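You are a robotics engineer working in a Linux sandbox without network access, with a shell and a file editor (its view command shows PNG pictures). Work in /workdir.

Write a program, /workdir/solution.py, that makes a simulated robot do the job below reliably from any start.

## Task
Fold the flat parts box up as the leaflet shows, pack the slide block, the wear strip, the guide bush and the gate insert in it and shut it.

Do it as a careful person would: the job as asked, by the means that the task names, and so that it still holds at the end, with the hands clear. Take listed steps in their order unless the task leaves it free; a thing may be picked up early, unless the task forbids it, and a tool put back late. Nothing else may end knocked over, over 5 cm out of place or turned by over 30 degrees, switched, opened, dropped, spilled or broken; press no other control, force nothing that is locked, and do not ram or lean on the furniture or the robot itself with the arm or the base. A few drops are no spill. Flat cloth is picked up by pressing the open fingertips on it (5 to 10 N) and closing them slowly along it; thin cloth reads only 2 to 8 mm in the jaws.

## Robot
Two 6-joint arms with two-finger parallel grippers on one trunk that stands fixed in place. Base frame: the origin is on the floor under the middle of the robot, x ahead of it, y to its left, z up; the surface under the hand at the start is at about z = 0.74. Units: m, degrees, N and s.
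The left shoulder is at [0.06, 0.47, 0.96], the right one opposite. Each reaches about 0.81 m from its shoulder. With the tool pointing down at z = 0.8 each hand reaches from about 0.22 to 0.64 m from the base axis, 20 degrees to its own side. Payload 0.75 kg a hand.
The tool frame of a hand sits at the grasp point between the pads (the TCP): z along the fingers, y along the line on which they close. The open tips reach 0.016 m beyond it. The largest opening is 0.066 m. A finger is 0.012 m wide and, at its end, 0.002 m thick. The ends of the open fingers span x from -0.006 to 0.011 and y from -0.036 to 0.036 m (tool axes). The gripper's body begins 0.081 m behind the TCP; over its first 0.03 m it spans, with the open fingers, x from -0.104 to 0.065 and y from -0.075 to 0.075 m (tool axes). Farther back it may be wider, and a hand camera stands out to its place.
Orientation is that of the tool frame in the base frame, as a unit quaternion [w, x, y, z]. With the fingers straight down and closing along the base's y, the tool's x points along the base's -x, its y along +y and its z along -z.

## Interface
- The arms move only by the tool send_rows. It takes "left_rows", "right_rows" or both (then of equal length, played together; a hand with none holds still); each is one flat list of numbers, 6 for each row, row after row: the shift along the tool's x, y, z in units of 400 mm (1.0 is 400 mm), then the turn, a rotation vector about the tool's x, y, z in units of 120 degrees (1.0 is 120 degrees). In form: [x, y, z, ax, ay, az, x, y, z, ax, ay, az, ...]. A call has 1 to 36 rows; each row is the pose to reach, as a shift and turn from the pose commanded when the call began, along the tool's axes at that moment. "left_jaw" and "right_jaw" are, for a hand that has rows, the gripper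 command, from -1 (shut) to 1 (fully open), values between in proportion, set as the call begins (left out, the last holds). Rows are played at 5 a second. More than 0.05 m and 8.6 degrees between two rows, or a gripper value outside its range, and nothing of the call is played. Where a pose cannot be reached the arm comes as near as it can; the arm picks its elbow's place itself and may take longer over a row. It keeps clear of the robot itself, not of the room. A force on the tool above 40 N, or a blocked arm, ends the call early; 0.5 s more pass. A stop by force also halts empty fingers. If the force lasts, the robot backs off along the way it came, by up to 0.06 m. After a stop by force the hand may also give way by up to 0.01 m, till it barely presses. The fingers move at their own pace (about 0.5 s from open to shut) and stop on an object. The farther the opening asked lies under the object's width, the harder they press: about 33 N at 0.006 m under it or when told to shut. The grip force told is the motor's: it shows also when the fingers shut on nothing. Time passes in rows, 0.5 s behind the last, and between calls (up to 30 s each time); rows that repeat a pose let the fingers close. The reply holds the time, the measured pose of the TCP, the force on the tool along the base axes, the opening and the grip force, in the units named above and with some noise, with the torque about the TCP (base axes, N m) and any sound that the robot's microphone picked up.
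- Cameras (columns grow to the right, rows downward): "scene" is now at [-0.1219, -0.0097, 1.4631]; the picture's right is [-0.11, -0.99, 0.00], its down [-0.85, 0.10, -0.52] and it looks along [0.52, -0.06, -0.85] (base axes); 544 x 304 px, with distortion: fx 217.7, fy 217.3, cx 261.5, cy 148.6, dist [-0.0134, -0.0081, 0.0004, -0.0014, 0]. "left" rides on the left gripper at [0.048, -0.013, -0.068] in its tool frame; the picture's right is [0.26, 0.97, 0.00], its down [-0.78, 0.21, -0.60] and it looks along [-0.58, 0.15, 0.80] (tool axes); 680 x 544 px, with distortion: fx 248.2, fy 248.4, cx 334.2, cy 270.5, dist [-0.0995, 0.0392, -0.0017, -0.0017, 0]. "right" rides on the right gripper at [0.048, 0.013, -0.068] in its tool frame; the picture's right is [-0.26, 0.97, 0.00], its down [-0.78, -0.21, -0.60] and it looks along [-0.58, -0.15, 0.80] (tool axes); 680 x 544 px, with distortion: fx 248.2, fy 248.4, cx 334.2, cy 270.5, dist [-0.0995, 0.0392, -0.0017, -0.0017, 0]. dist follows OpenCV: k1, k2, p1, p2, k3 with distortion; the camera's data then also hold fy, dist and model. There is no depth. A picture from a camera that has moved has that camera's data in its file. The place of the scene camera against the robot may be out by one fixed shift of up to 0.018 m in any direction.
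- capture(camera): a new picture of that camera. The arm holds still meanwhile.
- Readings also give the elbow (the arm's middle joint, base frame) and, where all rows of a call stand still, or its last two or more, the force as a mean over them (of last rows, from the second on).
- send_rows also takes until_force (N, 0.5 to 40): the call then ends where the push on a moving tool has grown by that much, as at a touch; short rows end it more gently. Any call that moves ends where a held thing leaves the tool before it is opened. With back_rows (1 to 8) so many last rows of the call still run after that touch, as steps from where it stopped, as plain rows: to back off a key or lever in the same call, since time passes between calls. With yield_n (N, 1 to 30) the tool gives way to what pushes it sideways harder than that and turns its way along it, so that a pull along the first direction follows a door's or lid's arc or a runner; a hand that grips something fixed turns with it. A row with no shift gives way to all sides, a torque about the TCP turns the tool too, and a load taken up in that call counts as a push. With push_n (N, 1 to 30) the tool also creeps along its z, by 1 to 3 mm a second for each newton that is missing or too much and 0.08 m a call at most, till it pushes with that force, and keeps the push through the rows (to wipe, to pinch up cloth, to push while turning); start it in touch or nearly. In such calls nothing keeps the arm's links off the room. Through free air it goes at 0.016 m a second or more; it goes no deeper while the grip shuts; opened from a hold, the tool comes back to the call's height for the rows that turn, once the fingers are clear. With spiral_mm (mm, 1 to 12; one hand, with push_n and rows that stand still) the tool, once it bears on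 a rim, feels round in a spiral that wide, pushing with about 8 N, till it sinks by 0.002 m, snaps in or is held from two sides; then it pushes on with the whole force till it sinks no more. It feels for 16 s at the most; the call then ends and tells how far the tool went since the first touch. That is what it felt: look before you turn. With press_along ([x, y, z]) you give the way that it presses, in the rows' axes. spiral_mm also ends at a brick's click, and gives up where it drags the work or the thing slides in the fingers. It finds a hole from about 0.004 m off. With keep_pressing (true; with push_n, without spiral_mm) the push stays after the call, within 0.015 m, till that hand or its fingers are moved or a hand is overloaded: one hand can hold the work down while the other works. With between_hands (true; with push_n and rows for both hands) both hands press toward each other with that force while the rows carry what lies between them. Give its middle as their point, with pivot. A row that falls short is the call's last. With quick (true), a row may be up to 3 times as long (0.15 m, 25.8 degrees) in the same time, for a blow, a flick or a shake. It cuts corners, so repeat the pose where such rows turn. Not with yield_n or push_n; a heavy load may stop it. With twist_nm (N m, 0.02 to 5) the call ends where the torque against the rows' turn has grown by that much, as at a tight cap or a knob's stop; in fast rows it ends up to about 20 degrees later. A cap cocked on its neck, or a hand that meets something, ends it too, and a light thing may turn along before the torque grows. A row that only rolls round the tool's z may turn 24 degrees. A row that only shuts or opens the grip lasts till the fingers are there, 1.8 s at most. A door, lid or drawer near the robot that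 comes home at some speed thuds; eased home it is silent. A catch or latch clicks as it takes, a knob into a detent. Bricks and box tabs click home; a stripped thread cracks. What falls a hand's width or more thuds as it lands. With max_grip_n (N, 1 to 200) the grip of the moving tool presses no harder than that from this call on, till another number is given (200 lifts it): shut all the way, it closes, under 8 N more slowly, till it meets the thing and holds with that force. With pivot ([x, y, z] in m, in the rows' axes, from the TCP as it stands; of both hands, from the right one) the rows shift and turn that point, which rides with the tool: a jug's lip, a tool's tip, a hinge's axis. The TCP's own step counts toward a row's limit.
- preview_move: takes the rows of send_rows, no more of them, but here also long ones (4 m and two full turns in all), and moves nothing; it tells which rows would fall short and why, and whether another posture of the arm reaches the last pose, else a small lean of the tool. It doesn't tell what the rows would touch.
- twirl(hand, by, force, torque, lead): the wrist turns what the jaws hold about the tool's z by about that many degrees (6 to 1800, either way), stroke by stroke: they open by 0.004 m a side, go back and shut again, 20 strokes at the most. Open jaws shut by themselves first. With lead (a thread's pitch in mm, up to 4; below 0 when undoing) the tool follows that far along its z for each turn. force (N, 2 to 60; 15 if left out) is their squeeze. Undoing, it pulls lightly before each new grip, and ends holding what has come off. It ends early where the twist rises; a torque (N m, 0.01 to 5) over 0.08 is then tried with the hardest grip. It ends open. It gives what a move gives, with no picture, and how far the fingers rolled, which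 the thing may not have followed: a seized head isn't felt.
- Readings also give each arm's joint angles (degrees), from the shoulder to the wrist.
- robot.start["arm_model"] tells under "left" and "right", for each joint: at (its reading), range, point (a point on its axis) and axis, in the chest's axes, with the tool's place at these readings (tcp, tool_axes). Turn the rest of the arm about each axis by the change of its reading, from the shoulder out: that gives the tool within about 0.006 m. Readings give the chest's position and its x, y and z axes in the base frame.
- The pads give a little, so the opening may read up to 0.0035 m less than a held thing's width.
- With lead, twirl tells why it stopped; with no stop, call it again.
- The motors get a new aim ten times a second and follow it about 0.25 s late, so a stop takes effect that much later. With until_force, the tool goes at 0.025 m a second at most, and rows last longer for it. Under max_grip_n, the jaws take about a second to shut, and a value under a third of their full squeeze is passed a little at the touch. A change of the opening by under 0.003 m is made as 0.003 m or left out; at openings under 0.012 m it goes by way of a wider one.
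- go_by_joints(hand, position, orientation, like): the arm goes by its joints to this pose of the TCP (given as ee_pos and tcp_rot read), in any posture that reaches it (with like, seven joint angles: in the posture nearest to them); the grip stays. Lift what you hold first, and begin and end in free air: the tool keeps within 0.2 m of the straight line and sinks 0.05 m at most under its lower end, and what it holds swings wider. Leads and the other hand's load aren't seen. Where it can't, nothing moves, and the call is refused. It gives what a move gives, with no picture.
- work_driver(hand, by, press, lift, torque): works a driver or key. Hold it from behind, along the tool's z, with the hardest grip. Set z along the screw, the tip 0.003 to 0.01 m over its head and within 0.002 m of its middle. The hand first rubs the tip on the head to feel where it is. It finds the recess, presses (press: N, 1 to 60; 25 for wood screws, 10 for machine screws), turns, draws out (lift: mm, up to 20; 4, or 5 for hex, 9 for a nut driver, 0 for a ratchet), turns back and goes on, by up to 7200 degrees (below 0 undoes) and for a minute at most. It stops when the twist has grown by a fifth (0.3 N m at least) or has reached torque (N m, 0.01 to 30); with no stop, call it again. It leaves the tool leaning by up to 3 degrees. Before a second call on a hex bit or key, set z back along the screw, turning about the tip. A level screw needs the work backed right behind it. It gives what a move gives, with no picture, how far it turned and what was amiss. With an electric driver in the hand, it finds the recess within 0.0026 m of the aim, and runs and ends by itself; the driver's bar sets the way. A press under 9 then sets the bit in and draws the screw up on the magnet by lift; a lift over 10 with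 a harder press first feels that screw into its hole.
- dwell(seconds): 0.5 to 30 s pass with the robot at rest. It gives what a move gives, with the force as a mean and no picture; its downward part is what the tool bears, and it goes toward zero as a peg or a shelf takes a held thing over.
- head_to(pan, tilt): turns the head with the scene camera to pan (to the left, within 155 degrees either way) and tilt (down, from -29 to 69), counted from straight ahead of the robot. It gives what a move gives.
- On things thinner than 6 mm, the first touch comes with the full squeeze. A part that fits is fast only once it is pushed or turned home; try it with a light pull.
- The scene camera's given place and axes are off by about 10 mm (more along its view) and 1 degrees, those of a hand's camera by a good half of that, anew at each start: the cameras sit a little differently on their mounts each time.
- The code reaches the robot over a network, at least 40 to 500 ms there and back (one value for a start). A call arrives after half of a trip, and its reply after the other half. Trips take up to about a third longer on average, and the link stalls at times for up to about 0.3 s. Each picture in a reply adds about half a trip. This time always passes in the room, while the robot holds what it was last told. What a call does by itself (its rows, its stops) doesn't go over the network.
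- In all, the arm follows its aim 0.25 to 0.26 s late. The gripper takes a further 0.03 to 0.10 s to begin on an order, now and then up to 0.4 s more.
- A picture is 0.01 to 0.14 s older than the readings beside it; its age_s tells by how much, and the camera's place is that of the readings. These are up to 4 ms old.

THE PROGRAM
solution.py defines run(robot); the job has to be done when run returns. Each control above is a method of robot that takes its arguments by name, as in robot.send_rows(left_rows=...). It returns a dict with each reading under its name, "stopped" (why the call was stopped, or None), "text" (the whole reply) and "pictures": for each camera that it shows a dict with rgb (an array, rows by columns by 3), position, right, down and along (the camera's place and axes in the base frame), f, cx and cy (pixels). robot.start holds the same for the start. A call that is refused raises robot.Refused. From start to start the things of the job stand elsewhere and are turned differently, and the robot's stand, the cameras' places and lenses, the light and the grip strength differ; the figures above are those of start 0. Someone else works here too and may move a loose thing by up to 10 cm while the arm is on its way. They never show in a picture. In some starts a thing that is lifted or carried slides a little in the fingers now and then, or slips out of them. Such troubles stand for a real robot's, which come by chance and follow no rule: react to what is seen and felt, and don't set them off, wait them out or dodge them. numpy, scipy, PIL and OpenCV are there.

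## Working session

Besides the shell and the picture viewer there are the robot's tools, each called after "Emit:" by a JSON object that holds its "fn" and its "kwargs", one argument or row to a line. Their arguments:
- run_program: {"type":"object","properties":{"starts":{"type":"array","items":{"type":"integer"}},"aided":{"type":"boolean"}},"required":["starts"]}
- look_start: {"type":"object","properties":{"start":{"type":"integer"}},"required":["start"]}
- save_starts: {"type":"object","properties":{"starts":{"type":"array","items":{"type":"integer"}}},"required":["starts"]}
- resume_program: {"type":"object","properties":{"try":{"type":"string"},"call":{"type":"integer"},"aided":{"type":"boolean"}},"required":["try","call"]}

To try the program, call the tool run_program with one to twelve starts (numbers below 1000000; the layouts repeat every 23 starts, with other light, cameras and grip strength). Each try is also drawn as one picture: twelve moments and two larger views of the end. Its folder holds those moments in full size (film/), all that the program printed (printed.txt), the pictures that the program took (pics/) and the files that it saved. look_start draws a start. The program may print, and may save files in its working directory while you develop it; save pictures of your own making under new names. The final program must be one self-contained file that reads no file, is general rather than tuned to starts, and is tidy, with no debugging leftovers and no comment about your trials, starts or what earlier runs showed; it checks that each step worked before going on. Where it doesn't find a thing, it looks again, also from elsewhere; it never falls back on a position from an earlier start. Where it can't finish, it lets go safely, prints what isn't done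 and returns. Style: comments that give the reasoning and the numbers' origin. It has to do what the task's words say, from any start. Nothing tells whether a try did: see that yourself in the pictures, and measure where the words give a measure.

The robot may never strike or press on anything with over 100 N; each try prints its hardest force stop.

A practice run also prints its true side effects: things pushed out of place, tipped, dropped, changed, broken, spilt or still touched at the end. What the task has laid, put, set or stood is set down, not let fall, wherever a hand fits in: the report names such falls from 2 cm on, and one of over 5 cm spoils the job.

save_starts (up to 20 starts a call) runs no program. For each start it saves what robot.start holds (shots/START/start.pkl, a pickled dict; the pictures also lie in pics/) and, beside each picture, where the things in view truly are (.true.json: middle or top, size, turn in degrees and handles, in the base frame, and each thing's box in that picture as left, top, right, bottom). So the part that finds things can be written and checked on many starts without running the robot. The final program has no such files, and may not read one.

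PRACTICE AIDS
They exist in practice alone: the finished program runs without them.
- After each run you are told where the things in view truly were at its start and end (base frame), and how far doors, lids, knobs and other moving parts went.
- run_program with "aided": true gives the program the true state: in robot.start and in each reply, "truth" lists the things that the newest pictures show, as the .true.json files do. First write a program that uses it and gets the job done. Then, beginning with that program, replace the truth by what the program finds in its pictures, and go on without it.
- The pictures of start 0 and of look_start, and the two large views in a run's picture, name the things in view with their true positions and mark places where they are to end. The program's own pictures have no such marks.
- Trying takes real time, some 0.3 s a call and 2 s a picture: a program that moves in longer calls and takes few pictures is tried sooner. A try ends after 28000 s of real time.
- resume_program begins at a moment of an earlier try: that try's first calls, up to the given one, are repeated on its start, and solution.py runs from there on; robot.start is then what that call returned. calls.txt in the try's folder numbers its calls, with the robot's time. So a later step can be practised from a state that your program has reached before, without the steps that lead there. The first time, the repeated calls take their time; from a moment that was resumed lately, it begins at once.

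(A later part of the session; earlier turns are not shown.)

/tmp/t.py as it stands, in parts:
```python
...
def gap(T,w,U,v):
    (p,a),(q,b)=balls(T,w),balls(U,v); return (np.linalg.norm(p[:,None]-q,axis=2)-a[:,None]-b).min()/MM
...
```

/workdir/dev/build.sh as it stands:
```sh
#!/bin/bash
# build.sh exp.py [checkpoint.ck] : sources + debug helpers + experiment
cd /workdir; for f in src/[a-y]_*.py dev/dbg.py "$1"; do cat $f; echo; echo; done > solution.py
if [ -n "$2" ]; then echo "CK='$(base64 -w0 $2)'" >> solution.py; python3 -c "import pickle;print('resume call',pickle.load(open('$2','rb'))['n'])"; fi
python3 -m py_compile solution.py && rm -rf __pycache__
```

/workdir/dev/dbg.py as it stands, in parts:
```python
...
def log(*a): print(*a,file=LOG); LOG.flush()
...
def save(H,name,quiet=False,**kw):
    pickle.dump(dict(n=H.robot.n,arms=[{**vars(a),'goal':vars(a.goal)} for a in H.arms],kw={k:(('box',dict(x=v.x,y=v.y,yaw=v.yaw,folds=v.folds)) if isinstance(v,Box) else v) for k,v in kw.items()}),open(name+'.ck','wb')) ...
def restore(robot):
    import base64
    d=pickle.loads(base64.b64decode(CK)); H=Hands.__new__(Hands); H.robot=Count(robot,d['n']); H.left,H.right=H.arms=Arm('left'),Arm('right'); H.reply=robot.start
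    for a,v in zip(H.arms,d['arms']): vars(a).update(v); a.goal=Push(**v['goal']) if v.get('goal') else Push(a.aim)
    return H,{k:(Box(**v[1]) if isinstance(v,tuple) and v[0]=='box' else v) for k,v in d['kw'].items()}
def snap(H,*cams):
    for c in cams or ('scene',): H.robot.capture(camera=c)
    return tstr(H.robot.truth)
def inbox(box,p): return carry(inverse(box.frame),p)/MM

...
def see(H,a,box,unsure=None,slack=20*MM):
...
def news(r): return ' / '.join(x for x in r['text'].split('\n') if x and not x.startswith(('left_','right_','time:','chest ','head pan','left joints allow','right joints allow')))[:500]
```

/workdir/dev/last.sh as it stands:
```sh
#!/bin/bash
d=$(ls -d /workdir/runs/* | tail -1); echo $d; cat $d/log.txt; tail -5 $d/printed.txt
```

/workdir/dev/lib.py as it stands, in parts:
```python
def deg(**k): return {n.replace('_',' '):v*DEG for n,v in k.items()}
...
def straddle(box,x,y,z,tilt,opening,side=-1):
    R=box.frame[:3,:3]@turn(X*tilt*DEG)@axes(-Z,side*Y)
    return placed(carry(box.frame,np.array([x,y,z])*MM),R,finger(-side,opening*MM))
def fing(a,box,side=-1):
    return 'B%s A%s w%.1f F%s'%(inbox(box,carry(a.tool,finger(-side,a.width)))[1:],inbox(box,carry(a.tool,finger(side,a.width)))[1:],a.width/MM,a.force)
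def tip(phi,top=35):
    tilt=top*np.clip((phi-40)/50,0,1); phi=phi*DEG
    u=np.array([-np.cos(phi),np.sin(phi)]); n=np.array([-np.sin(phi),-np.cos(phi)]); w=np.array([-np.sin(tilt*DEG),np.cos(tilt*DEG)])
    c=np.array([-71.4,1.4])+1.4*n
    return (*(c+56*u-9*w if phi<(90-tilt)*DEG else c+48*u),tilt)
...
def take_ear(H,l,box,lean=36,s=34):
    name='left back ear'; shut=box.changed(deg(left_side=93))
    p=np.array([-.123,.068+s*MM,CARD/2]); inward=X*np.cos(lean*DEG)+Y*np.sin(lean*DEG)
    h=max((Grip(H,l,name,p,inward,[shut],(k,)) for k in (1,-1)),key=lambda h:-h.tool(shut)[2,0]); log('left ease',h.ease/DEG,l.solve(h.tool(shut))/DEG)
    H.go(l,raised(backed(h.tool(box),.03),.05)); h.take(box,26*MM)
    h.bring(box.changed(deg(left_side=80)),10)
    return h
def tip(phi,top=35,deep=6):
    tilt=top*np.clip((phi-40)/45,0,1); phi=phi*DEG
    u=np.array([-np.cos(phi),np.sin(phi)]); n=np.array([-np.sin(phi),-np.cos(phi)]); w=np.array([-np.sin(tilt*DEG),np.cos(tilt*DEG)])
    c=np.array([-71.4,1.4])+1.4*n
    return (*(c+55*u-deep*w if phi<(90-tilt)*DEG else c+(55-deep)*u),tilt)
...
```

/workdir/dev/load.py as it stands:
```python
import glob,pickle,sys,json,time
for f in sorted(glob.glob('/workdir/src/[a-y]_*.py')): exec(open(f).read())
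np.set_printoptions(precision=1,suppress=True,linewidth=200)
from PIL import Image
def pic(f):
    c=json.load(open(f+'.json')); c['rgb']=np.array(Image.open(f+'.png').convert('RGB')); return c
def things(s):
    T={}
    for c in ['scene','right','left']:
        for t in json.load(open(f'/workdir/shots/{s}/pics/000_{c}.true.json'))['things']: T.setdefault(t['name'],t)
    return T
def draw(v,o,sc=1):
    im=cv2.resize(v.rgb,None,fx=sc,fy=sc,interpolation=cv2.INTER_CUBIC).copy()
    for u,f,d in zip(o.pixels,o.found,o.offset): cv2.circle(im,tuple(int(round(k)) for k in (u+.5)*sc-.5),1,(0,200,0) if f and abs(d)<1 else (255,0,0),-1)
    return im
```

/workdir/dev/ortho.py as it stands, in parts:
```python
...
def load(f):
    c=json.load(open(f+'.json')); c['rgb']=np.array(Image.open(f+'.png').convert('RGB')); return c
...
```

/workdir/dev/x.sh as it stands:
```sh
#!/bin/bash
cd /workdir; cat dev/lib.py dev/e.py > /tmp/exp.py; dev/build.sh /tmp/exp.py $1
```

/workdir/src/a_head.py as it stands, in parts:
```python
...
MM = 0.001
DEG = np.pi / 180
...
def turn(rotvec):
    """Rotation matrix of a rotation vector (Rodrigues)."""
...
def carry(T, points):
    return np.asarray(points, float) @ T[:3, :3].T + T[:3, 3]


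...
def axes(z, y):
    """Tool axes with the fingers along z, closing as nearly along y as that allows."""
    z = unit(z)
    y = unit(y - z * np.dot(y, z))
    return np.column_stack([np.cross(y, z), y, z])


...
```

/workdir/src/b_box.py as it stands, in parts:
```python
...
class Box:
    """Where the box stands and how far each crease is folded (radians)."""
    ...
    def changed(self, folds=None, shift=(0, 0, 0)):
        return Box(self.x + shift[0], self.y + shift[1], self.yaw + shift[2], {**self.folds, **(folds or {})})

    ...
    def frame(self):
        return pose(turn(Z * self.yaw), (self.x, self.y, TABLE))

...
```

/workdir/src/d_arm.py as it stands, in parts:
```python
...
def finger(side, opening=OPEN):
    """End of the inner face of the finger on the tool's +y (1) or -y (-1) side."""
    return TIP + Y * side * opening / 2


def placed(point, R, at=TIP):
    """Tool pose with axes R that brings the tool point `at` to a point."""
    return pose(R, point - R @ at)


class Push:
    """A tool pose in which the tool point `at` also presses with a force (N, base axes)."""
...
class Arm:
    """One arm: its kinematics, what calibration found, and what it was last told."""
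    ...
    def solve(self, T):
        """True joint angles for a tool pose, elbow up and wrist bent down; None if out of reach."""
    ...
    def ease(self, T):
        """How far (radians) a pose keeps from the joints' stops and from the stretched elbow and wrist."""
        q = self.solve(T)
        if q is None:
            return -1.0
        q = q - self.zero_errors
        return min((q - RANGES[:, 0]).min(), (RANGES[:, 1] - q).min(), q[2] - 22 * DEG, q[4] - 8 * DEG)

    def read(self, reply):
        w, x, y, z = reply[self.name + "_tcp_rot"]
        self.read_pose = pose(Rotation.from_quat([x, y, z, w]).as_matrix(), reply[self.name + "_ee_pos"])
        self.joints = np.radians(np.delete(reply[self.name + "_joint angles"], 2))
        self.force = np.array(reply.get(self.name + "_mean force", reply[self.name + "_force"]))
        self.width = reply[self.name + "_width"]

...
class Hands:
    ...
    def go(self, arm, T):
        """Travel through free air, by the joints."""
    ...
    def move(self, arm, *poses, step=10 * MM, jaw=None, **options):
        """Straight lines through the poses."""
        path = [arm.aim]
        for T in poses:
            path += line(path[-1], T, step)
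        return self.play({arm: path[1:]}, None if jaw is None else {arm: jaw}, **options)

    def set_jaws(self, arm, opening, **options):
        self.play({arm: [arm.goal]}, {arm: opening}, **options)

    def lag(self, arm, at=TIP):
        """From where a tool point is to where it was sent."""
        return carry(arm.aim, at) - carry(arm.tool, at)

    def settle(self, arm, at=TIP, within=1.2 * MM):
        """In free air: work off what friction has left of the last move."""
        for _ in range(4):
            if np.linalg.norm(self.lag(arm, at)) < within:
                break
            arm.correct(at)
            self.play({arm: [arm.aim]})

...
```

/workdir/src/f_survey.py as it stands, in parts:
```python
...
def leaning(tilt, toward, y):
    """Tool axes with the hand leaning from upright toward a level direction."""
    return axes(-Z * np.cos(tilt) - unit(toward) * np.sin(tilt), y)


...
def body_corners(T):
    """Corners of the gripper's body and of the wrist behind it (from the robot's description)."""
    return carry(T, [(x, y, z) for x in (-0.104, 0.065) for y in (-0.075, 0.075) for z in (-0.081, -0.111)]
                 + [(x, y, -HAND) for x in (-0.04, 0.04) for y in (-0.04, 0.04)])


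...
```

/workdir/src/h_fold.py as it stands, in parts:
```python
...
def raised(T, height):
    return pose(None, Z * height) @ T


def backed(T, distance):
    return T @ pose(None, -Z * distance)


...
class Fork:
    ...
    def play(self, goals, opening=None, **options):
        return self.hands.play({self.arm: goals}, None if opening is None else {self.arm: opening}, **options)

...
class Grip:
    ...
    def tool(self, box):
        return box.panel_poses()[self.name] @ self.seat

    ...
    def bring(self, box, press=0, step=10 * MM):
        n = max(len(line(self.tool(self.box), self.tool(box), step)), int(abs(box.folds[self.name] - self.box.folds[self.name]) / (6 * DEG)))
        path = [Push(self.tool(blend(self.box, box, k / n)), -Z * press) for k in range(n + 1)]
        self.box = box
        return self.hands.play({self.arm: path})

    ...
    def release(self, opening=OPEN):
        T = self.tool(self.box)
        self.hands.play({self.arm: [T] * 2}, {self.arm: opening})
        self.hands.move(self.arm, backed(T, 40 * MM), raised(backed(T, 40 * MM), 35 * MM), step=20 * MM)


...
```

```bash
cd /workdir; cat /tmp/t.py | head -60; python3 -c "
import pickle
d=pickle.load(open('shots/0/start.pkl','rb')); print(d['text'][-1500:]); print(d.keys())"
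```

```text
exec(open('/workdir/dev/load.py').read()); exec(open('/workdir/dev/lib.py').read())
l=Arm('left'); r=Arm('right')
def balls(T,w):
    B=[(0,y,-100,26) for y in (-50,-25,0,25,50)]+[(-50,0,-110,30),(-78,0,-110,30),(45,0,-88,25)]+[(0,0,z,40) for z in (-140,-180,-220)]
    B+=[(x,s*(w/2+d),z,d) for s in (1,-1) for x,z,d in ((3,10,4),(2,-5,8),(0,-25,13),(0,-50,18),(0,-70,20))]
    B=np.array(B)*MM; return carry(T,B[:,:3]),B[:,3]
def gap(T,w,U,v):
    (p,a),(q,b)=balls(T,w),balls(U,v); return (np.linalg.norm(p[:,None]-q,axis=2)-a[:,None]-b).min()/MM
def rimgap(T,w,box,names):
    P=box.panel_poses(); q=np.vstack([carry(P[n],RIMS[n][0]) for n in names]); p,a=balls(T,w)
    return (np.linalg.norm(p[:,None]-q,axis=2)-a[:,None]).min()/MM
base=deg(left_side=73,right_side=73,left_back_ear=83,right_back_ear=83,left_front_ear=83,right_front_ear=83)
for st in ((.35,-.2,-95),(.35,-.2,-85),(.34,-.2,-88)):
  b=Box(st[0],st[1],st[2]*DEG,base); print(st)
  for x in (20,45):
   R=[(straddle(b,x,*tip(ph),66),66) for ph in (30,60,90)]+[(straddle(b,x,-73,49,35,34),34),(straddle(b,x,-73,40,0,34),34),(straddle(b,x,-73,15,0,10),10)]
   S=[b.changed(s) for s in (deg(top=5,inner=92),deg(front=65,top=8,inner=52))]
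   g=edge_grip(None,r,'inner',(x+10)*MM,S,(1,)); g2=edge_grip(None,r,'inner',(x+10)*MM,S,(-1,))
   for px,py in ((-45,35),(-45,20),(-35,35)):
    p=carry(b.frame,[px*MM,py*MM,CARD]); to=unit((l.shoulder-p)*[1,1,0])
    for swing in (0,20):
     d=turn(-Z*swing*DEG)@to
     for t in range(20,50,2):
        T=placed(p,leaning(t*DEG,d,np.cross(d,Z)))
        if l.ease(T)>7*DEG: break
     else: continue
     w=20
     print('  x',x,'pin',px,py,'swing',swing,'lean',t,'D405 z %.0f'%(carry(T,[-.08,0,-.11])[2]/MM-740),'straddle',np.array([gap(T,w,U,v) for U,v in R]),'pull',np.array([gap(T,w,k.tool(S[1]),2) for k in (g,g2)]),'%.0f %.0f'%(g.ease/DEG,g2.ease/DEG),
        'box',np.array([rimgap(T,w,b.changed(f),['left side','left back ear','left front ear','inner']) for f in ({},deg(left_side=90,left_back_ear=83),deg(front=90,top=5,inner=72))]))
time: 0.0
left_ee_pos: [0.3735, 0.1868, 1.0162]
left_tcp_rot: [-0.004, 0.001, 1.0, 0.005]
left_force: [0.3, -0.1, 0.7]
left_torque: [0.06, 0.07, -0.02]
left_width: 0.0661
left_grasp_force: 0.1
left_joint angles: [42.2, 13.1, 0.0, 81.3, -0.1, 86.4, 42.0]
left_elbow: [0.153, 0.3851, 1.2392]
right_ee_pos: [0.3676, -0.1972, 0.9856]
right_tcp_rot: [-0.005, -0.002, 1.0, -0.005]
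right_force: [-0.2, -0.5, 0.5]
right_torque: [0.02, 0.06, 0.01]
right_width: 0.0661
right_grasp_force: 0.0
right_joint angles: [41.6, 11.8, 0.0, 89.1, 0.0, 80.1, 41.4]
right_elbow: [0.1491, -0.3911, 1.242]
chest position: [0.0, 0.0001, 0.96]
chest axes: [[1.0, 0.0, 0.0], [0.0, 1.0, 0.0], [0.0, 0.0, 1.0]]
head pan, tilt: [-6.5, 58.5]
dict_keys(['stopped', 'text', 'time', 'left_ee_pos', 'left_tcp_rot', 'left_force', 'left_torque', 'left_width', 'left_grasp_force', 'left_joint angles', 'left_elbow', 'right_ee_pos', 'right_tcp_rot', 'right_force', 'right_torque', 'right_width', 'right_grasp_force', 'right_joint angles', 'right_elbow', 'chest position', 'chest axes', 'head pan, tilt', 'pictures', 'arm_model'])
```

View /workdir/runs/053_start0/film.png

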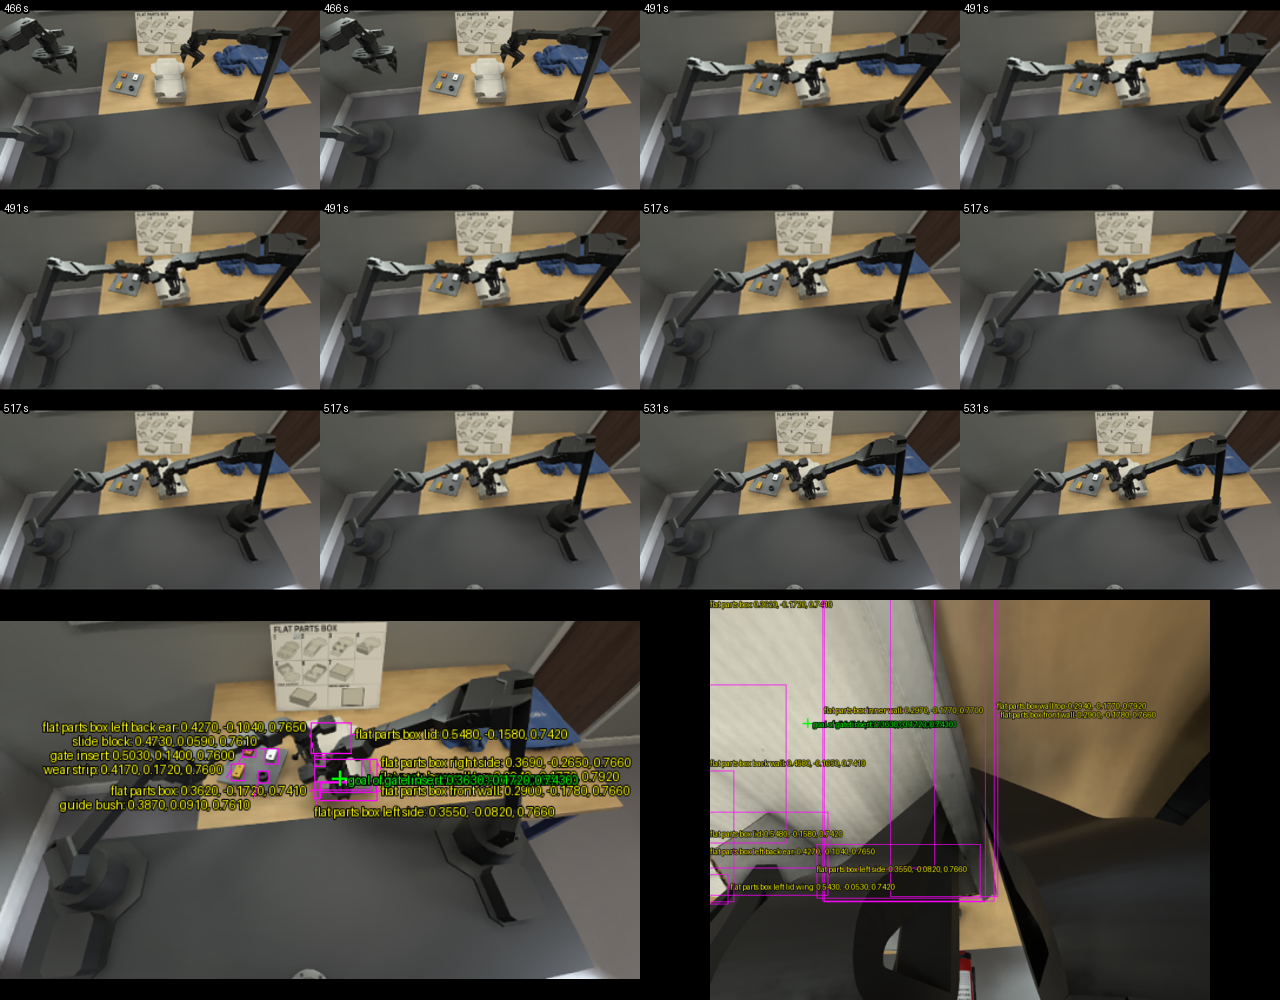

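```bash
cd /workdir; sed -n '3,11p' /tmp/t.py >> dev/lib.py; cat >> dev/lib.py <<'E'
def ridge_pose(box,x,y,z,lean,s=1):
    R=box.frame[:3,:3]@leaning(lean*DEG,-X,s*X)
    return placed(carry(box.frame,np.array([x,y,z])*MM),R,finger(-s,4*MM))
E
cat > /tmp/t2.py <<'E'
exec(open('/workdir/dev/load.py').read()); exec(open('/workdir/dev/lib.py').read())
l=Arm('left'); r=Arm('right')
b=Box(.353,-.173,-86*DEG)
for x in (0,15,30):
  for xl in (-60,-75):
    for lean in (25,36,45):
      for s in (1,-1):
        T=ridge_pose(b,xl,-67,54,lean,s); U=straddle(b,x,-72,15,0,10)
        print(x,xl,lean,s,'ease %.0f'%(l.ease(T)/DEG),'gap %.0f'%gap(T,0,U,10),'minx %.3f'%body_corners(T)[:,0].min(),l.solve(T)/DEG if x==0 and xl==-60 else '')
E
python3 /tmp/t2.py
```

```text
0 -60 25 1 ease 21 gap -44 minx 0.167 [  66.9   49.5   63.9   11.6   43.4 -115.9]
0 -60 25 -1 ease 20 gap -44 minx 0.212 [66.3 49.9 63.  11.8 44.  63.4]
0 -60 36 1 ease 18 gap -37 minx 0.166 [  65.6   45.1   77.1   27.6   26.2 -131.9]
0 -60 36 -1 ease 19 gap -37 minx 0.211 [64.9 45.4 76.3 27.9 26.8 47.4]
0 -60 45 1 ease 9 gap -24 minx 0.165 [  64.5   43.6   85.1   61.7   17.1 -166.1]
0 -60 45 -1 ease 10 gap -24 minx 0.210 [63.8 44.  84.4 61.  17.8 14.2]
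0 -75 25 1 ease 23 gap -39 minx 0.166 
0 -75 25 -1 ease 23 gap -39 minx 0.211 
0 -75 36 1 ease 16 gap -23 minx 0.165 
0 -75 36 -1 ease 17 gap -23 minx 0.210 
0 -75 45 1 ease 1 gap -11 minx 0.164 
0 -75 45 -1 ease 9 gap -11 minx 0.209 
15 -60 25 1 ease 21 gap -39 minx 0.167 
15 -60 25 -1 ease 20 gap -39 minx 0.212 
15 -60 36 1 ease 18 gap -23 minx 0.166 
15 -60 36 -1 ease 19 gap -23 minx 0.211 
15 -60 45 1 ease 9 gap -11 minx 0.165 
15 -60 45 -1 ease 10 gap -11 minx 0.210 
15 -75 25 1 ease 23 gap -25 minx 0.166 
15 -75 25 -1 ease 23 gap -25 minx 0.211 
15 -75 36 1 ease 16 gap -10 minx 0.165 
15 -75 36 -1 ease 17 gap -10 minx 0.210 
15 -75 45 1 ease 1 gap 1 minx 0.164 
15 -75 45 -1 ease 9 gap 1 minx 0.209 
30 -60 25 1 ease 21 gap -25 minx 0.167 
30 -60 25 -1 ease 20 gap -25 minx 0.212 
30 -60 36 1 ease 18 gap -10 minx 0.166 
30 -60 36 -1 ease 19 gap -10 minx 0.211 
30 -60 45 1 ease 9 gap 1 minx 0.165 
30 -60 45 -1 ease 10 gap 1 minx 0.210 
30 -75 25 1 ease 23 gap -10 minx 0.166 
30 -75 25 -1 ease 23 gap -10 minx 0.211 
30 -75 36 1 ease 16 gap 3 minx 0.165 
30 -75 36 -1 ease 17 gap 3 minx 0.210 
30 -75 45 1 ease 1 gap 14 minx 0.164 
30 -75 45 -1 ease 9 gap 14 minx 0.209 
```

```bash
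cd /workdir; cat >> dev/lib.py <<'E'
def straddle(box,x,y,z,tilt,opening,lean=0,side=-1):
    R=box.frame[:3,:3]@turn(X*tilt*DEG)@turn(Y*lean*DEG)@axes(-Z,side*Y)
    return placed(carry(box.frame,np.array([x,y,z])*MM),R,finger(-side,opening*MM))
def roll(H,box,x=0):
    a,l=H.right,H.left
    H.go(a,raised(straddle(box,x,-128,0,0,66),.13))
    h=take_ear(H,l,box)
    box=see(H,a,h.box)
    Yb=box.frame[:3,1]
    f0=box.folds['front']/DEG; p=tip(f0)
    T=straddle(box,x,p[0]-6,p[1],0,66)
    H.move(a,raised(T,.07),raised(T,.02),step=20*MM); H.move(a,T); H.settle(a); log(fing(a,box))
    def st(*a_,jaw=None,f=0,d=0,**o):
        ok=H.play({a:[Push(straddle(box,x,*w),Yb*f-Z*d) for w in a_]},None if jaw is None else {a:jaw*MM},**o); log(snap(H,'right'),fing(a,box),H.lag(l)/MM,news(H.reply)); assert ok
    st(*[(*tip(ph,32),66) for ph in np.arange(f0,47,4)],f=1)
    shut=h.box.changed(deg(left_side=93)); h.bring(shut,10); H.play({l:[Push(h.tool(shut),-Z*18)]*2})
    st(*[(*tip(ph,32),66) for ph in np.arange(50,87,4)],f=2)
    y,z,t=tip(86,32)
    save(H,'upright',box=box)
    st(*[(y,z,t,w) for w in (52,46,40,34,34)],jaw=34,f=2,max_grip_n=8)
    y,z,_=tip(83)
    st(*[(y,z-4*k/8,32-4*k,34,2.5*k) for k in range(1,9)],f=1)
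    st(*[(y+2,z,0,w,20) for z,w in ((42,30),(38,27),(34,25),(30,24))],jaw=20,f=1,max_grip_n=10)
    st(*[(-74,z,0,w,20) for z,w in ((26,22),(22,20),(18,18),(17,16))],jaw=12,f=1,max_grip_n=15)
    st(*[(-72.8,17,0,10,20)]*4,jaw=0,max_grip_n=25)
    save(H,'squeezed',box=box)
    h.release(26*MM)
    save(H,'free',box=box)
    return box
def press_ridge(H,box,x=-68):
    a,l=H.right,H.left
    y=inbox(box,carry(a.tool,finger(1,a.width)))[1]+5.5; log('ridge y',y)
    T=ridge_pose(box,x,y,55,36,-1)
    H.go(l,raised(backed(T,.02),.04)); H.move(l,raised(T,.008),jaw=0); H.settle(l); log(snap(H,'left'),H.lag(l)/MM)
    for f,g in ((8,25),(16,12),(22,8),(26,8)):
        H.play({l:[Push(raised(T,-f*.1*MM),-Z*f)]*3}); H.set_jaws(a,0,max_grip_n=g); log(f,snap(H,'left'),l.force,H.lag(l)/MM,a.width,news(H.reply))
E
cat > dev/e.py <<'E'
def run(robot):
    H,kw=restore(robot); box=kw['box']; a=H.right; l=H.left
    box=roll(H,box); press_ridge(H,box)
E
dev/x.sh runs/052_start0/stand.ck
```

```text
resume call 318
```

Emit:
{"fn": "resume_program", "kwargs": {
  "try": "052_start0",
  "call": 318,
  "aided": true
}}

```text
start 0: the program crashed; ended at 520 s after 31 calls; force stops 1, the hardest at 40 N; side effects: rb front is still touched; rb inner is still touched; picture: runs/055_start0/film.png
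truly, at the start (base frame, m): flat parts box middle [0.352, -0.146, 0.741], turned -98.0 degrees; slide block middle [0.473, 0.059, 0.761], turned 160.0 degrees; flat parts box inside top [0.354, -0.146, 0.743], turned -98.0 degrees; wear strip middle [0.417, 0.172, 0.76], turned 160.0 degrees; guide bush middle [0.387, 0.091, 0.761], turned 160.0 degrees; gate insert middle [0.503, 0.14, 0.76], turned 160.0 degrees; flat parts box right side middle [0.336, -0.261, 0.741], turned to 0.0 degrees (shut 90.0, open 0.0); flat parts box back wall middle [0.448, -0.159, 0.741], turned to -0.0 degrees (shut 90.0, open 0.0); flat parts box right back ear middle [0.431, -0.274, 0.741], turned to 0.0 degrees (shut 90.0, open 0.0); flat parts box front wall middle [0.257, -0.132, 0.741], turned to -0.0 degrees (shut 90.0, open 0.0); flat parts box right front ear middle [0.239, -0.247, 0.741], turned to -0.0 degrees (shut 90.0, open 0.0); grey kit board middle [0.449, 0.123, 0.746], turned 160.0 degrees; flat parts box wall top middle [0.23, -0.128, 0.741], turned to -0.0 degrees (shut 90.0, open 0.0); flat parts box left side middle [0.369, -0.031, 0.741], turned to 0.0 degrees (shut 90.0, open 0.0); flat parts box lid middle [0.538, -0.172, 0.741], turned to 0.0 degrees (shut 90.0, open 0.0); flat parts box right lid wing middle [0.526, -0.277, 0.741], turned to 0.0 degrees (shut 90.0, open 0.0)
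truly, at the end (base frame, m): flat parts box middle [0.361, -0.174, 0.742], turned -85.0 degrees; slide block middle [0.473, 0.059, 0.761], turned 160.0 degrees; flat parts box inside top [0.363, -0.174, 0.744], turned -85.0 degrees; wear strip middle [0.417, 0.172, 0.76], turned 160.0 degrees; guide bush middle [0.387, 0.091, 0.761], turned 160.0 degrees; gate insert middle [0.503, 0.14, 0.76], turned 160.0 degrees; flat parts box inner wall middle [0.296, -0.18, 0.77], turned to 120.5 degrees (shut 90.0, open 0.0); flat parts box front wall middle [0.29, -0.18, 0.766], turned to 90.5 degrees (shut 90.0, open 0.0); flat parts box wall top middle [0.293, -0.18, 0.793], turned to 58.8 degrees (shut 90.0, open 0.0); flat parts box left front ear middle [0.287, -0.119, 0.765], turned to 90.0 degrees (shut 90.0, open 0.0); flat parts box left back ear middle [0.426, -0.104, 0.766], turned to 83.0 degrees (shut 90.0, open 0.0); flat parts box left side middle [0.353, -0.083, 0.767], turned to 91.8 degrees (shut 90.0, open 0.0); flat parts box back wall middle [0.457, -0.165, 0.742], turned to -0.6 degrees (shut 90.0, open 0.0); flat parts box left lid wing middle [0.541, -0.051, 0.742], turned to 0.8 degrees (shut 90.0, open 0.0); flat parts box lid middle [0.548, -0.156, 0.742], turned to 0.0 degrees (shut 90.0, open 0.0); grey kit board middle [0.449, 0.123, 0.746], turned 160.0 degrees
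truly, parts that move: flat parts box right side turns from 90 (shut) to 0 (open) degrees: 0 at the start, 0 to 87.7 on the way, 87.7 at the end; flat parts box back wall turns from 90 (shut) to 0 (open) degrees: -0 at the start, -0.6 to 0.6 on the way, -0.6 at the end; flat parts box right back ear turns from 90 (shut) to 0 (open) degrees: 0 at the start, -37.9 to 0 on the way, -33.4 at the end; flat parts box front wall turns from 90 (shut) to 0 (open) degrees: -0 at the start, -0 to 90.6 on the way, 90.5 at the end; flat parts box right front ear turns from 90 (shut) to 0 (open) degrees: -0 at the start, -0 to 90.4 on the way, 90 at the end; flat parts box wall top turns from 90 (shut) to 0 (open) degrees: -0 at the start, -0 to 58.8 on the way, 58.8 at the end; flat parts box left side turns from 90 (shut) to 0 (open) degrees: 0 at the start, 0 to 92.1 on the way, 91.8 at the end; flat parts box lid turns from 90 (shut) to 0 (open) degrees: 0 at the start, -0.1 to 0.2 on the way, 0 at the end
Traceback (most recent call last):
  File "solution.py", line 1353, in run
    box=roll(H,box); press_ridge(H,box)
                     ~~~~~~~~~~~^^^^^^^
  File "solution.py", line 1348, in press_ridge
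    H.go(l,raised(backed(T,.02),.04)); H.move(l,raised(T,.008),jaw=0); H.settle(l); log(snap(H,'left'),H.lag(l)/MM)
    ~~~~^^^^^^^^^^^^^^^^^^^^^^^^^^^^^
  File "solution.py", line 493, in go
    self.take(self.robot.go_by_joints(hand=arm.name, position=order[:3, 3].tolist(), orientation=[w, x, y, z],
              ~~~~~~~~~~~~~~~~~~~~~~~^^^^^^^^^^^^^^^^^^^^^^^^^^^^^^^^^^^^^^^^^^^^^^^^^^^^^^^^^^^^^^^^^^^^^^^^^
  File "solution.py", line 1065, in g
    r=f(**kw); s.n+=1
Refused: it found no way there; nothing moved
```

```bash
cd /workdir; dev/last.sh | cut -c1-250 | head -70; grep -i -n "click\|sound" $(ls -d runs/* | tail -1)/calls.txt | head
```

```text
/workdir/runs/055_start0
left ease 7.516922849748064 [ 54.4  63.   44.3  18.8  43.6 -35.2]
   grip width 1.8 [-5.4  6.7  5.2] [ 0.7  0.1 -1.7]
seen [351.5 -174.5 y-85.8] RS=78 LS=81 FW=19 WT=5 IW=72 RBE=-38 LBE=85 RFE=83 LFE=83 fit 0.88 | true [359 -175 742 y-86 t1] LBE=85 LS=80 IW=72 WT=6 LFE=83 FW=19 RFE=83
  ck 328
B[-130.    11.9] A[-63.9  12.2] w66.1 F[0.4 0.7 4. ]
[360 -176 743 y-86 t1] LBE=86 IW=72 FW=42 WT=6 LFE=83 RFE=83 LS=81 RS=74 B[-111.9   31.9] A[-45.8  34.7] w66.1 F[ 4.1  6.5 -5.4] [ 2.1 -1.   0.3] 
[361 -175 742 y-85 t0] IW=72 LBE=86 WT=6 FW=87 LS=92 LFE=90 RFE=89 RS=82 B[-73.4  52.2] A[-17.7  87.7] w66.1 F[-1.6 -0.5  2. ] [ 1.1 -2.5  1.1] 
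CHECKPOINT upright 336 t=505
[361 -175 741 y-85 t0] IW=72 WT=6 LBE=86 FW=85 LFE=90 LS=92 RFE=88 RS=81 B[-74.8  49.8] A[-39.5  72.6] w42.0 F[-2.  -0.8  4.6] [ 1.6 -2.8  1. ] 
[361 -175 741 y-85 t0] WT=9 IW=107 LBE=86 FW=87 RFE=89 LFE=90 LS=92 RS=83 B[-74.2  47.3] A[-41.3  47.9] w32.9 F[-4.8 -4.   5.2] [ 1.7 -2.9  1. ] 
[361 -175 741 y-85 t0] WT=17 IW=118 LBE=86 FW=90 RFE=90 LFE=90 LS=92 RS=84 B[-69.7  38.2] A[-44.5  38.8] w25.2 F[-2.3 -5.7 22.3] [ 1.5 -3.1  1.1] 
[362 -174 741 y-85 t0] IW=121 WT=33 FW=90 LBE=86 LFE=90 RFE=90 LS=92 RS=86 B[-69.6  27.7] A[-46.9  28.2] w22.7 F[-3.1 -5.7 25.8] [ 1.4 -3.3  1.2] 
[362 -174 741 y-85 t0] IW=123 FW=91 WT=55 LBE=86 LFE=90 RFE=90 LS=92 RS=88 B[-69.4  21.3] A[-60.6  21.4] w8.8 F[2.4 2.8 4.1] [ 1.6 -3.3  1. ] 
CHECKPOINT squeezed 346 t=516
   STOP stops so far: 1, the hardest at 40 N / stopped in row 2 (left hand): the force on the tool passed its limit at 40 N (the readings are from after the stop); the commanded pose is now the measured one
CHECKPOINT free 348 t=520
ridge y -64.43847604470726
    return self._answer()
           ~~~~~~~~~~~~^^
Refused: it found no way there; nothing moved
```

```bash
cd /workdir; cat >> dev/lib.py <<'E'
def press_ridge(H,box,x=-68):
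    a,l=H.right,H.left
    y=inbox(box,carry(a.tool,finger(1,a.width)))[1]+5.5; log('ridge y',y)
    T=ridge_pose(box,x,y,55,36,-1)
    H.move(l,raised(backed(l.aim,.035),.03),jaw=26*MM,step=15*MM)
    H.move(l,raised(backed(T,.05),.03),jaw=0,step=25*MM); H.move(l,raised(T,.008),jaw=0); H.settle(l); log(snap(H,'left'),H.lag(l)/MM)
    save(H,'above',box=box)
    for f,g in ((6,25),(12,12),(17,8),(22,8)):
        H.play({l:[Push(raised(T,-f*.1*MM),-Z*f)]*3}); H.set_jaws(a,0,max_grip_n=g); log(f,snap(H,'left'),l.force,H.lag(l)/MM,a.width,news(H.reply))
E
cat > dev/e.py <<'E'
def run(robot):
    H,kw=restore(robot); box=kw['box']; a=H.right; l=H.left
    press_ridge(H,box)
E
dev/x.sh runs/055_start0/free.ck
```

```text
resume call 348
```

Emit:
{"fn": "resume_program", "kwargs": {
  "try": "055_start0",
  "call": 348,
  "aided": true
}}

```text
start 0: the program ran to its end; ended at 542 s after 20 calls; force stops 2, the hardest at 46 N; side effects: rb front is still touched; rb inner is still touched; picture: runs/056_start0/film.png
truly, at the start (base frame, m): flat parts box middle [0.352, -0.146, 0.741], turned -98.0 degrees; slide block middle [0.473, 0.059, 0.761], turned 160.0 degrees; flat parts box inside top [0.354, -0.146, 0.743], turned -98.0 degrees; wear strip middle [0.417, 0.172, 0.76], turned 160.0 degrees; guide bush middle [0.387, 0.091, 0.761], turned 160.0 degrees; gate insert middle [0.503, 0.14, 0.76], turned 160.0 degrees; flat parts box right side middle [0.336, -0.261, 0.741], turned to 0.0 degrees (shut 90.0, open 0.0); flat parts box back wall middle [0.448, -0.159, 0.741], turned to -0.0 degrees (shut 90.0, open 0.0); flat parts box right back ear middle [0.431, -0.274, 0.741], turned to 0.0 degrees (shut 90.0, open 0.0);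 flat parts box front wall middle [0.257, -0.132, 0.741], turned to -0.0 degrees (shut 90.0, open 0.0); flat parts box right front ear middle [0.239, -0.247, 0.741], turned to -0.0 degrees (shut 90.0, open 0.0); grey kit board middle [0.449, 0.123, 0.746], turned 160.0 degrees; flat parts box wall top middle [0.23, -0.128, 0.741], turned to -0.0 degrees (shut 90.0, open 0.0); flat parts box left side middle [0.369, -0.031, 0.741], turned to 0.0 degrees (shut 90.0, open 0.0); flat parts box lid middle [0.538, -0.172, 0.741], turned to 0.0 degrees (shut 90.0, open 0.0); flat parts box right lid wing middle [0.526, -0.277, 0.741], turned to 0.0 degrees (shut 90.0, open 0.0)
truly, at the end (base frame, m): flat parts box middle [0.361, -0.176, 0.742], turned -85.0 degrees; flat parts box inside top [0.363, -0.176, 0.744], turned -85.0 degrees; wear strip middle [0.417, 0.172, 0.76], turned 160.0 degrees; guide bush middle [0.387, 0.091, 0.761], turned 160.0 degrees; flat parts box inner wall middle [0.296, -0.181, 0.77], turned to 118.3 degrees (shut 90.0, open 0.0); flat parts box front wall middle [0.29, -0.182, 0.766], turned to 90.5 degrees (shut 90.0, open 0.0); flat parts box wall top middle [0.293, -0.182, 0.792], turned to 61.3 degrees (shut 90.0, open 0.0); flat parts box left side middle [0.353, -0.085, 0.767], turned to 91.8 degrees (shut 90.0, open 0.0); flat parts box right side middle [0.369, -0.268, 0.767], turned to 88.0 degrees (shut 90.0, open 0.0); flat parts box left back ear middle [0.427, -0.106, 0.766], turned to 83.0 degrees (shut 90.0, open 0.0); flat parts box back wall middle [0.457, -0.167, 0.742], turned to -0.7 degrees (shut 90.0, open 0.0); flat parts box right back ear middle [0.461, -0.275, 0.767], turned to -33.2 degrees (shut 90.0, open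 0.0); flat parts box lid middle [0.548, -0.16, 0.742], turned to -0.0 degrees (shut 90.0, open 0.0); flat parts box left lid wing middle [0.542, -0.054, 0.742], turned to 0.8 degrees (shut 90.0, open 0.0); flat parts box right lid wing middle [0.56, -0.264, 0.742], turned to 0.3 degrees (shut 90.0, open 0.0); grey kit board middle [0.449, 0.123, 0.746], turned 160.0 degrees
truly, parts that move: flat parts box right side turns from 90 (shut) to 0 (open) degrees: 0 at the start, 0 to 88 on the way, 88 at the end; flat parts box back wall turns from 90 (shut) to 0 (open) degrees: -0 at the start, -0.7 to 0.6 on the way, -0.7 at the end; flat parts box right back ear turns from 90 (shut) to 0 (open) degrees: 0 at the start, -33.4 to 0 on the way, -33.2 at the end; flat parts box front wall turns from 90 (shut) to 0 (open) degrees: -0 at the start, -0 to 90.6 on the way, 90.5 at the end; flat parts box right front ear turns from 90 (shut) to 0 (open) degrees: -0 at the start, -0 to 90.4 on the way, 89.9 at the end; flat parts box wall top turns from 90 (shut) to 0 (open) degrees: -0 at the start, -0 to 61.6 on the way, 61.3 at the end; flat parts box left side turns from 90 (shut) to 0 (open) degrees: 0 at the start, 0 to 92.1 on the way, 91.8 at the end; flat parts box lid turns from 90 (shut) to 0 (open) degrees: 0 at the start, -0.2 to 0 on the way, -0 at the end
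```

```bash
cd /workdir; dev/last.sh | cut -c1-250 | head -70; tail -12 $(ls -d runs/* | tail -1)/calls.txt | cut -c1-200
```

```text
/workdir/runs/056_start0
ridge y -64.43847604470726
[361 -175 742 y-85 t1] IW=120 FW=90 WT=60 LFE=90 RFE=90 LS=92 RS=88 LBE=83 RBE=-33 [ -1.4   2.9 -12.4]
CHECKPOINT above 356 t=531
6 [361 -175 742 y-85 t1] IW=120 FW=90 WT=60 LFE=90 RFE=90 LS=92 RS=88 LBE=83 RBE=-33 [ 0.5  1.  24.8] [ -1.2   2.8 -19.8] 0.008 stops so far: 1, the hardest at 40 N
12 [361 -175 742 y-85 t1] IW=119 FW=90 WT=61 LFE=90 RFE=90 LS=92 RS=88 LBE=83 RBE=-33 [-0.4  4.  30.5] [ -2.4   2.1 -19.8] 0.008 stops so far: 1, the hardest at 40 N
17 [361 -176 742 y-85 t1] IW=118 FW=90 WT=61 LFE=90 RFE=90 LS=92 RS=88 LBE=83 RBE=-33 [ 1.3  1.2 35.6] [ -1.9   0.3 -19. ] 0.008 stops so far: 1, the hardest at 40 N
   STOP stops so far: 2, the hardest at 46 N / stopped in row 3 (left hand): the force on the tool passed its limit at 46 N (the readings are from after the stop) (hand on the other arm); the commanded pose is now the measured one
22 [361 -176 742 y-85 t0] IW=118 FW=90 WT=61 LFE=90 RFE=90 LS=92 RS=88 LBE=83 RBE=-33 [-4.1  6.5  0.9] [-0.1  0.1 -0.1] 0.008 stops so far: 2, the hardest at 46 N
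357 532.5 s send_rows
358 533.5 s send_rows
359 533.7 s capture
360 535.2 s send_rows
361 536.2 s send_rows
362 536.4 s capture
363 537.9 s send_rows
364 538.9 s send_rows
365 539.1 s capture
366 540.4 s send_rows
367 541.4 s send_rows
368 541.6 s capture
```

```bash
cd /workdir; cat > /tmp/t2.py <<'E'
exec(open('/workdir/dev/load.py').read()); exec(open('/workdir/dev/lib.py').read())
l=Arm('left'); r=Arm('right')
b=Box(.353,-.173,-86*DEG)
print('failed one',gap(raised(ridge_pose(b,-68,-65,55,36,-1),.019),0,straddle(b,0,-70,21,0,10,20),10), gap(ridge_pose(b,-68,-65,55,36,-1),0,straddle(b,0,-70,21,0,10,20),10))
for side in (-1,1):
 for x in (0,20,40):
  for rl in (0,20,30):
    U=straddle(b,x,-72,18,0,10,rl,side)
    print(side,x,rl,'q',r.solve(U)/DEG,'gaps',np.array([gap(ridge_pose(b,xl,-67,54,lean,-1),0,U,10) for xl,lean in ((-60,25),(-60,36),(-72,36),(-72,43))]))
E
python3 /tmp/t2.py
```

```text
failed one 12.523907901724703 6.205313333813897
-1 0 0 q [ 52.6  25.2 115.5   0.   39.3 -41.4] gaps [-43.6 -35.9 -25.1 -14.4]
-1 0 20 q [ 43.8  21.2 127.5  41.1  23.6 -87. ] gaps [-22.5  -1.1  10.5  24.6]
-1 0 30 q [  38.8   21.9  132.    73.1   25.4 -122.7] gaps [ 0.3 23.6 35.5 50. ]
-1 20 0 q [ 50.5  23.4 119.    0.   37.6 -43.5] gaps [-34.2 -17.4  -6.2   2. ]
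-1 20 20 q [ 41.   19.8 130.2  43.3  23.5 -92.1] gaps [-4.4 18.4 30.2 44.4]
-1 20 30 q [  35.5   20.9  134.4   73.6   26.4 -126.6] gaps [19.8 43.4 55.4 70. ]
-1 40 0 q [ 48.2  21.7 122.3   0.   36.  -45.8] gaps [-14.5   0.4  10.6  19.4]
-1 40 20 q [ 37.9  18.6 132.8  45.1  23.6 -97.1] gaps [14.8 38.  49.9 64.3]
-1 40 30 q [  32.    20.   136.5   73.5   27.4 -130. ] gaps [39.6 63.3 75.3 89.9]
1 0 0 q [ 51.9  24.6 116.6   0.   38.7 137.9] gaps [-14.8  -2.   10.   16.9]
1 0 20 q [ 43.   21.2 128.3  42.4  23.2  90.8] gaps [23.6 36.7 48.6 54.6]
1 0 30 q [ 37.9  22.3 132.7  74.5  25.5  54.8] gaps [42.6 55.8 67.1 72.4]
1 20 0 q [ 49.8  22.9 120.1   0.   37.1 135.8] gaps [ 5.1 18.  29.5 34.8]
1 20 20 q [ 40.   19.9 131.   44.5  23.2  85.7] gaps [42.5 56.6 67.9 73.3]
1 20 30 q [ 34.6  21.3 135.   74.9  26.5  51.1] gaps [59.8 74.7 86.3 91.6]
1 40 0 q [ 47.4  21.2 123.3   0.   35.5 133.4] gaps [25.  36.9 48.2 53.6]
1 40 20 q [ 36.9  18.7 133.5  46.3  23.4  80.7] gaps [59.7 75.5 87.  92.3]
1 40 30 q [ 31.   20.4 137.   74.6  27.5  47.8] gaps [ 77.8  94.  105.6 110.9]
```

```bash
cd /workdir; python3 - <<'E'
s=open('dev/lib.py').read()
s=s.replace("def straddle(box,x,y,z,tilt,opening,lean=0,side=-1):","def straddle(box,x,y,z,tilt,opening,lean=0,side=1):").replace("def fing(a,box,side=-1):","def fing(a,box,side=1):").replace("def roll(H,box,x=0):","def roll(H,box,x=15):")
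s=s.replace("    h.release(26*MM)\n    save(H,'free'","    H.play({l:[Push(h.tool(shut),-Z*f) for f in (12,6,0)]}); h.release(26*MM)\n    save(H,'free'")
s=s.replace("finger(1,a.width)))[1]+5.5","finger(-1,a.width)))[1]+5.5").replace("    H.move(l,raised(backed(l.aim,.035),.03),jaw=26*MM,step=15*MM)\n","")
open('dev/lib.py','w').write(s)
E
cat > dev/e.py <<'E'
def run(robot):
    H,kw=restore(robot); box=kw['box']; a=H.right; l=H.left
    box=roll(H,box); press_ridge(H,box)
    save(H,'pressed',box=box)
E
dev/x.sh runs/052_start0/stand.ck
```

```text
resume call 318
```

Emit:
{"fn": "resume_program", "kwargs": {
  "try": "052_start0",
  "call": 318,
  "aided": true
}}

```text
start 0: the program crashed; ended at 506 s after 18 calls; force stops 0; side effects: rb roll is still touched; rb left back ear is still touched; picture: runs/057_start0/film.png
truly, at the start (base frame, m): flat parts box middle [0.352, -0.146, 0.741], turned -98.0 degrees; slide block middle [0.473, 0.059, 0.761], turned 160.0 degrees; flat parts box inside top [0.354, -0.146, 0.743], turned -98.0 degrees; wear strip middle [0.417, 0.172, 0.76], turned 160.0 degrees; guide bush middle [0.387, 0.091, 0.761], turned 160.0 degrees; gate insert middle [0.503, 0.14, 0.76], turned 160.0 degrees; flat parts box right side middle [0.336, -0.261, 0.741], turned to 0.0 degrees (shut 90.0, open 0.0); flat parts box back wall middle [0.448, -0.159, 0.741], turned to -0.0 degrees (shut 90.0, open 0.0); flat parts box right back ear middle [0.431, -0.274, 0.741], turned to 0.0 degrees (shut 90.0, open 0.0); flat parts box front wall middle [0.257, -0.132, 0.741], turned to -0.0 degrees (shut 90.0, open 0.0); flat parts box right front ear middle [0.239, -0.247, 0.741], turned to -0.0 degrees (shut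 90.0, open 0.0); grey kit board middle [0.449, 0.123, 0.746], turned 160.0 degrees; flat parts box wall top middle [0.23, -0.128, 0.741], turned to -0.0 degrees (shut 90.0, open 0.0); flat parts box left side middle [0.369, -0.031, 0.741], turned to 0.0 degrees (shut 90.0, open 0.0); flat parts box lid middle [0.538, -0.172, 0.741], turned to 0.0 degrees (shut 90.0, open 0.0); flat parts box right lid wing middle [0.526, -0.277, 0.741], turned to 0.0 degrees (shut 90.0, open 0.0)
truly, at the end (base frame, m): flat parts box middle [0.361, -0.174, 0.742], turned -85.0 degrees; slide block middle [0.473, 0.059, 0.761], turned 160.0 degrees; flat parts box inside top [0.363, -0.174, 0.743], turned -85.0 degrees; wear strip middle [0.417, 0.172, 0.76], turned 160.0 degrees; guide bush middle [0.387, 0.091, 0.761], turned 160.0 degrees; gate insert middle [0.503, 0.14, 0.76], turned 160.0 degrees; flat parts box inner wall middle [0.293, -0.18, 0.808], turned to 72.1 degrees (shut 90.0, open 0.0); flat parts box left back ear middle [0.425, -0.105, 0.765], turned to 86.2 degrees (shut 90.0, open 0.0); flat parts box wall top middle [0.273, -0.182, 0.792], turned to 5.5 degrees (shut 90.0, open 0.0); flat parts box front wall middle [0.282, -0.181, 0.765], turned to 71.4 degrees (shut 90.0, open 0.0); flat parts box left side middle [0.353, -0.084, 0.766], turned to 92.0 degrees (shut 90.0, open 0.0); flat parts box back wall middle [0.457, -0.166, 0.741], turned to 0.4 degrees (shut 90.0, open 0.0); flat parts box left front ear middle [0.287, -0.119, 0.765], turned to 89.1 degrees (shut 90.0, open 0.0); flat parts box right side middle [0.369, -0.269, 0.766], turned to 81.5 degrees (shut 90.0, open 0.0); flat parts box left lid wing middle [0.541, -0.052, 0.742], turned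 to 0.8 degrees (shut 90.0, open 0.0); flat parts box lid middle [0.547, -0.158, 0.742], turned to -0.1 degrees (shut 90.0, open 0.0)
truly, parts that move: flat parts box right side turns from 90 (shut) to 0 (open) degrees: 0 at the start, 0 to 81.5 on the way, 81.5 at the end; flat parts box back wall turns from 90 (shut) to 0 (open) degrees: -0 at the start, -0.2 to 0.4 on the way, 0.4 at the end; flat parts box right back ear turns from 90 (shut) to 0 (open) degrees: 0 at the start, -33.4 to 0 on the way, -33.4 at the end; flat parts box front wall turns from 90 (shut) to 0 (open) degrees: -0 at the start, -0 to 71.4 on the way, 71.4 at the end; flat parts box right front ear turns from 90 (shut) to 0 (open) degrees: -0 at the start, -0 to 85.7 on the way, 85.7 at the end; flat parts box wall top turns from 90 (shut) to 0 (open) degrees: -0 at the start, -0 to 5.5 on the way, 5.5 at the end; flat parts box left side turns from 90 (shut) to 0 (open) degrees: 0 at the start, 0 to 92.1 on the way, 92 at the end; flat parts box lid turns from 90 (shut) to 0 (open) degrees: 0 at the start, -0.1 to 0 on the way, -0.1 at the end
Traceback (most recent call last):
  File "solution.py", line 1361, in run
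    box=roll(H,box); press_ridge(H,box)
  File "solution.py", line 1331, in roll
    st(*[(*tip(ph,32),66) for ph in np.arange(50,87,4)],f=2)
    ~~^^^^^^^^^^^^^^^^^^^^^^^^^^^^^^^^^^^^^^^^^^^^^^^^^^^^^^
  File "solution.py", line 1328, in st
    ok=H.play({a:[Push(straddle(box,x,*w),Yb*f-Z*d) for w in a_]},None if jaw is None else {a:jaw*MM},**o); log(snap(H,'right'),fing(a,box),H.lag(l)/MM,news(H.reply)); assert ok
                                                                                                                                                                               ^^
AssertionError
```

```bash
cd /workdir; dev/last.sh | cut -c1-250 | head -70
```

```text
/workdir/runs/057_start0
left ease 7.516922849748064 [ 54.4  63.   44.3  18.8  43.6 -35.2]
   grip width 1.8 [-6.1  7.4  5.3] [ 0.6  0.6 -3.4]
seen [351.3 -174.1 y-85.7] RS=79 LS=80 FW=20 WT=5 IW=72 RBE=-39 LBE=82 RFE=83 LFE=83 fit 0.88 | true [360 -175 742 y-86 t1] LBE=86 LS=80 IW=72 RFE=83 WT=6 FW=19 LFE=83
  ck 328
B[-130.2   12.2] A[-64.1  12.2] w66.1 F[1.2 2.1 4.2]
[360 -175 744 y-86 t1] LBE=86 IW=72 FW=42 RFE=83 LS=82 LFE=83 RS=72 B[-111.4   33.3] A[-45.4  36.3] w66.1 F[ 4.9  5.2 -4.9] [ 2.3 -0.6 -1.6] 
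   STOP right hand out of reach, approached as far as the arm can: row 8 (row 8: joint 6 at its end (1 is at the shoulder); short by 0.002 m and 5.0 degrees)
[361 -174 742 y-85 t0] IW=72 LBE=86 WT=6 FW=71 RFE=86 LS=92 LFE=89 RS=81 B[-86.   49.4] A[-24.6  74.1] w66.1 F[ 2.5  8.7 -8.2] [ 1.9 -2.6 -0.5] right hand out of reach, approached as far as the arm can: row 8 (row 8: joint 6 at its end (1 is at the s
    ~~^^^^^^^^^^^^^^^^^^^^^^^^^^^^^^^^^^^^^^^^^^^^^^^^^^^^^^
  File "solution.py", line 1328, in st
    ok=H.play({a:[Push(straddle(box,x,*w),Yb*f-Z*d) for w in a_]},None if jaw is None else {a:jaw*MM},**o); log(snap(H,'right'),fing(a,box),H.lag(l)/MM,news(H.reply)); assert ok
                                                                                                                                                                               ^^
AssertionError
```

```bash
cd /workdir; python3 - <<'E'
s=open('dev/lib.py').read()
s=s.replace("opening,lean=0,side=1):","opening,lean=0,side=-1):").replace("def fing(a,box,side=1):","def fing(a,box,side=-1):").replace("def roll(H,box,x=15):","def roll(H,box,x=28):")
s=s.replace("finger(-1,a.width)))[1]+5.5","finger(1,a.width)))[1]+5.5")
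s=s.replace("34,2.5*k)","34,3.3*k)").replace("0,w,20) for","0,w,27) for").replace("0,10,20)]*4","0,10,27)]*4")
open('dev/lib.py','w').write(s)
E
dev/x.sh runs/052_start0/stand.ck
```

```text
resume call 318
```

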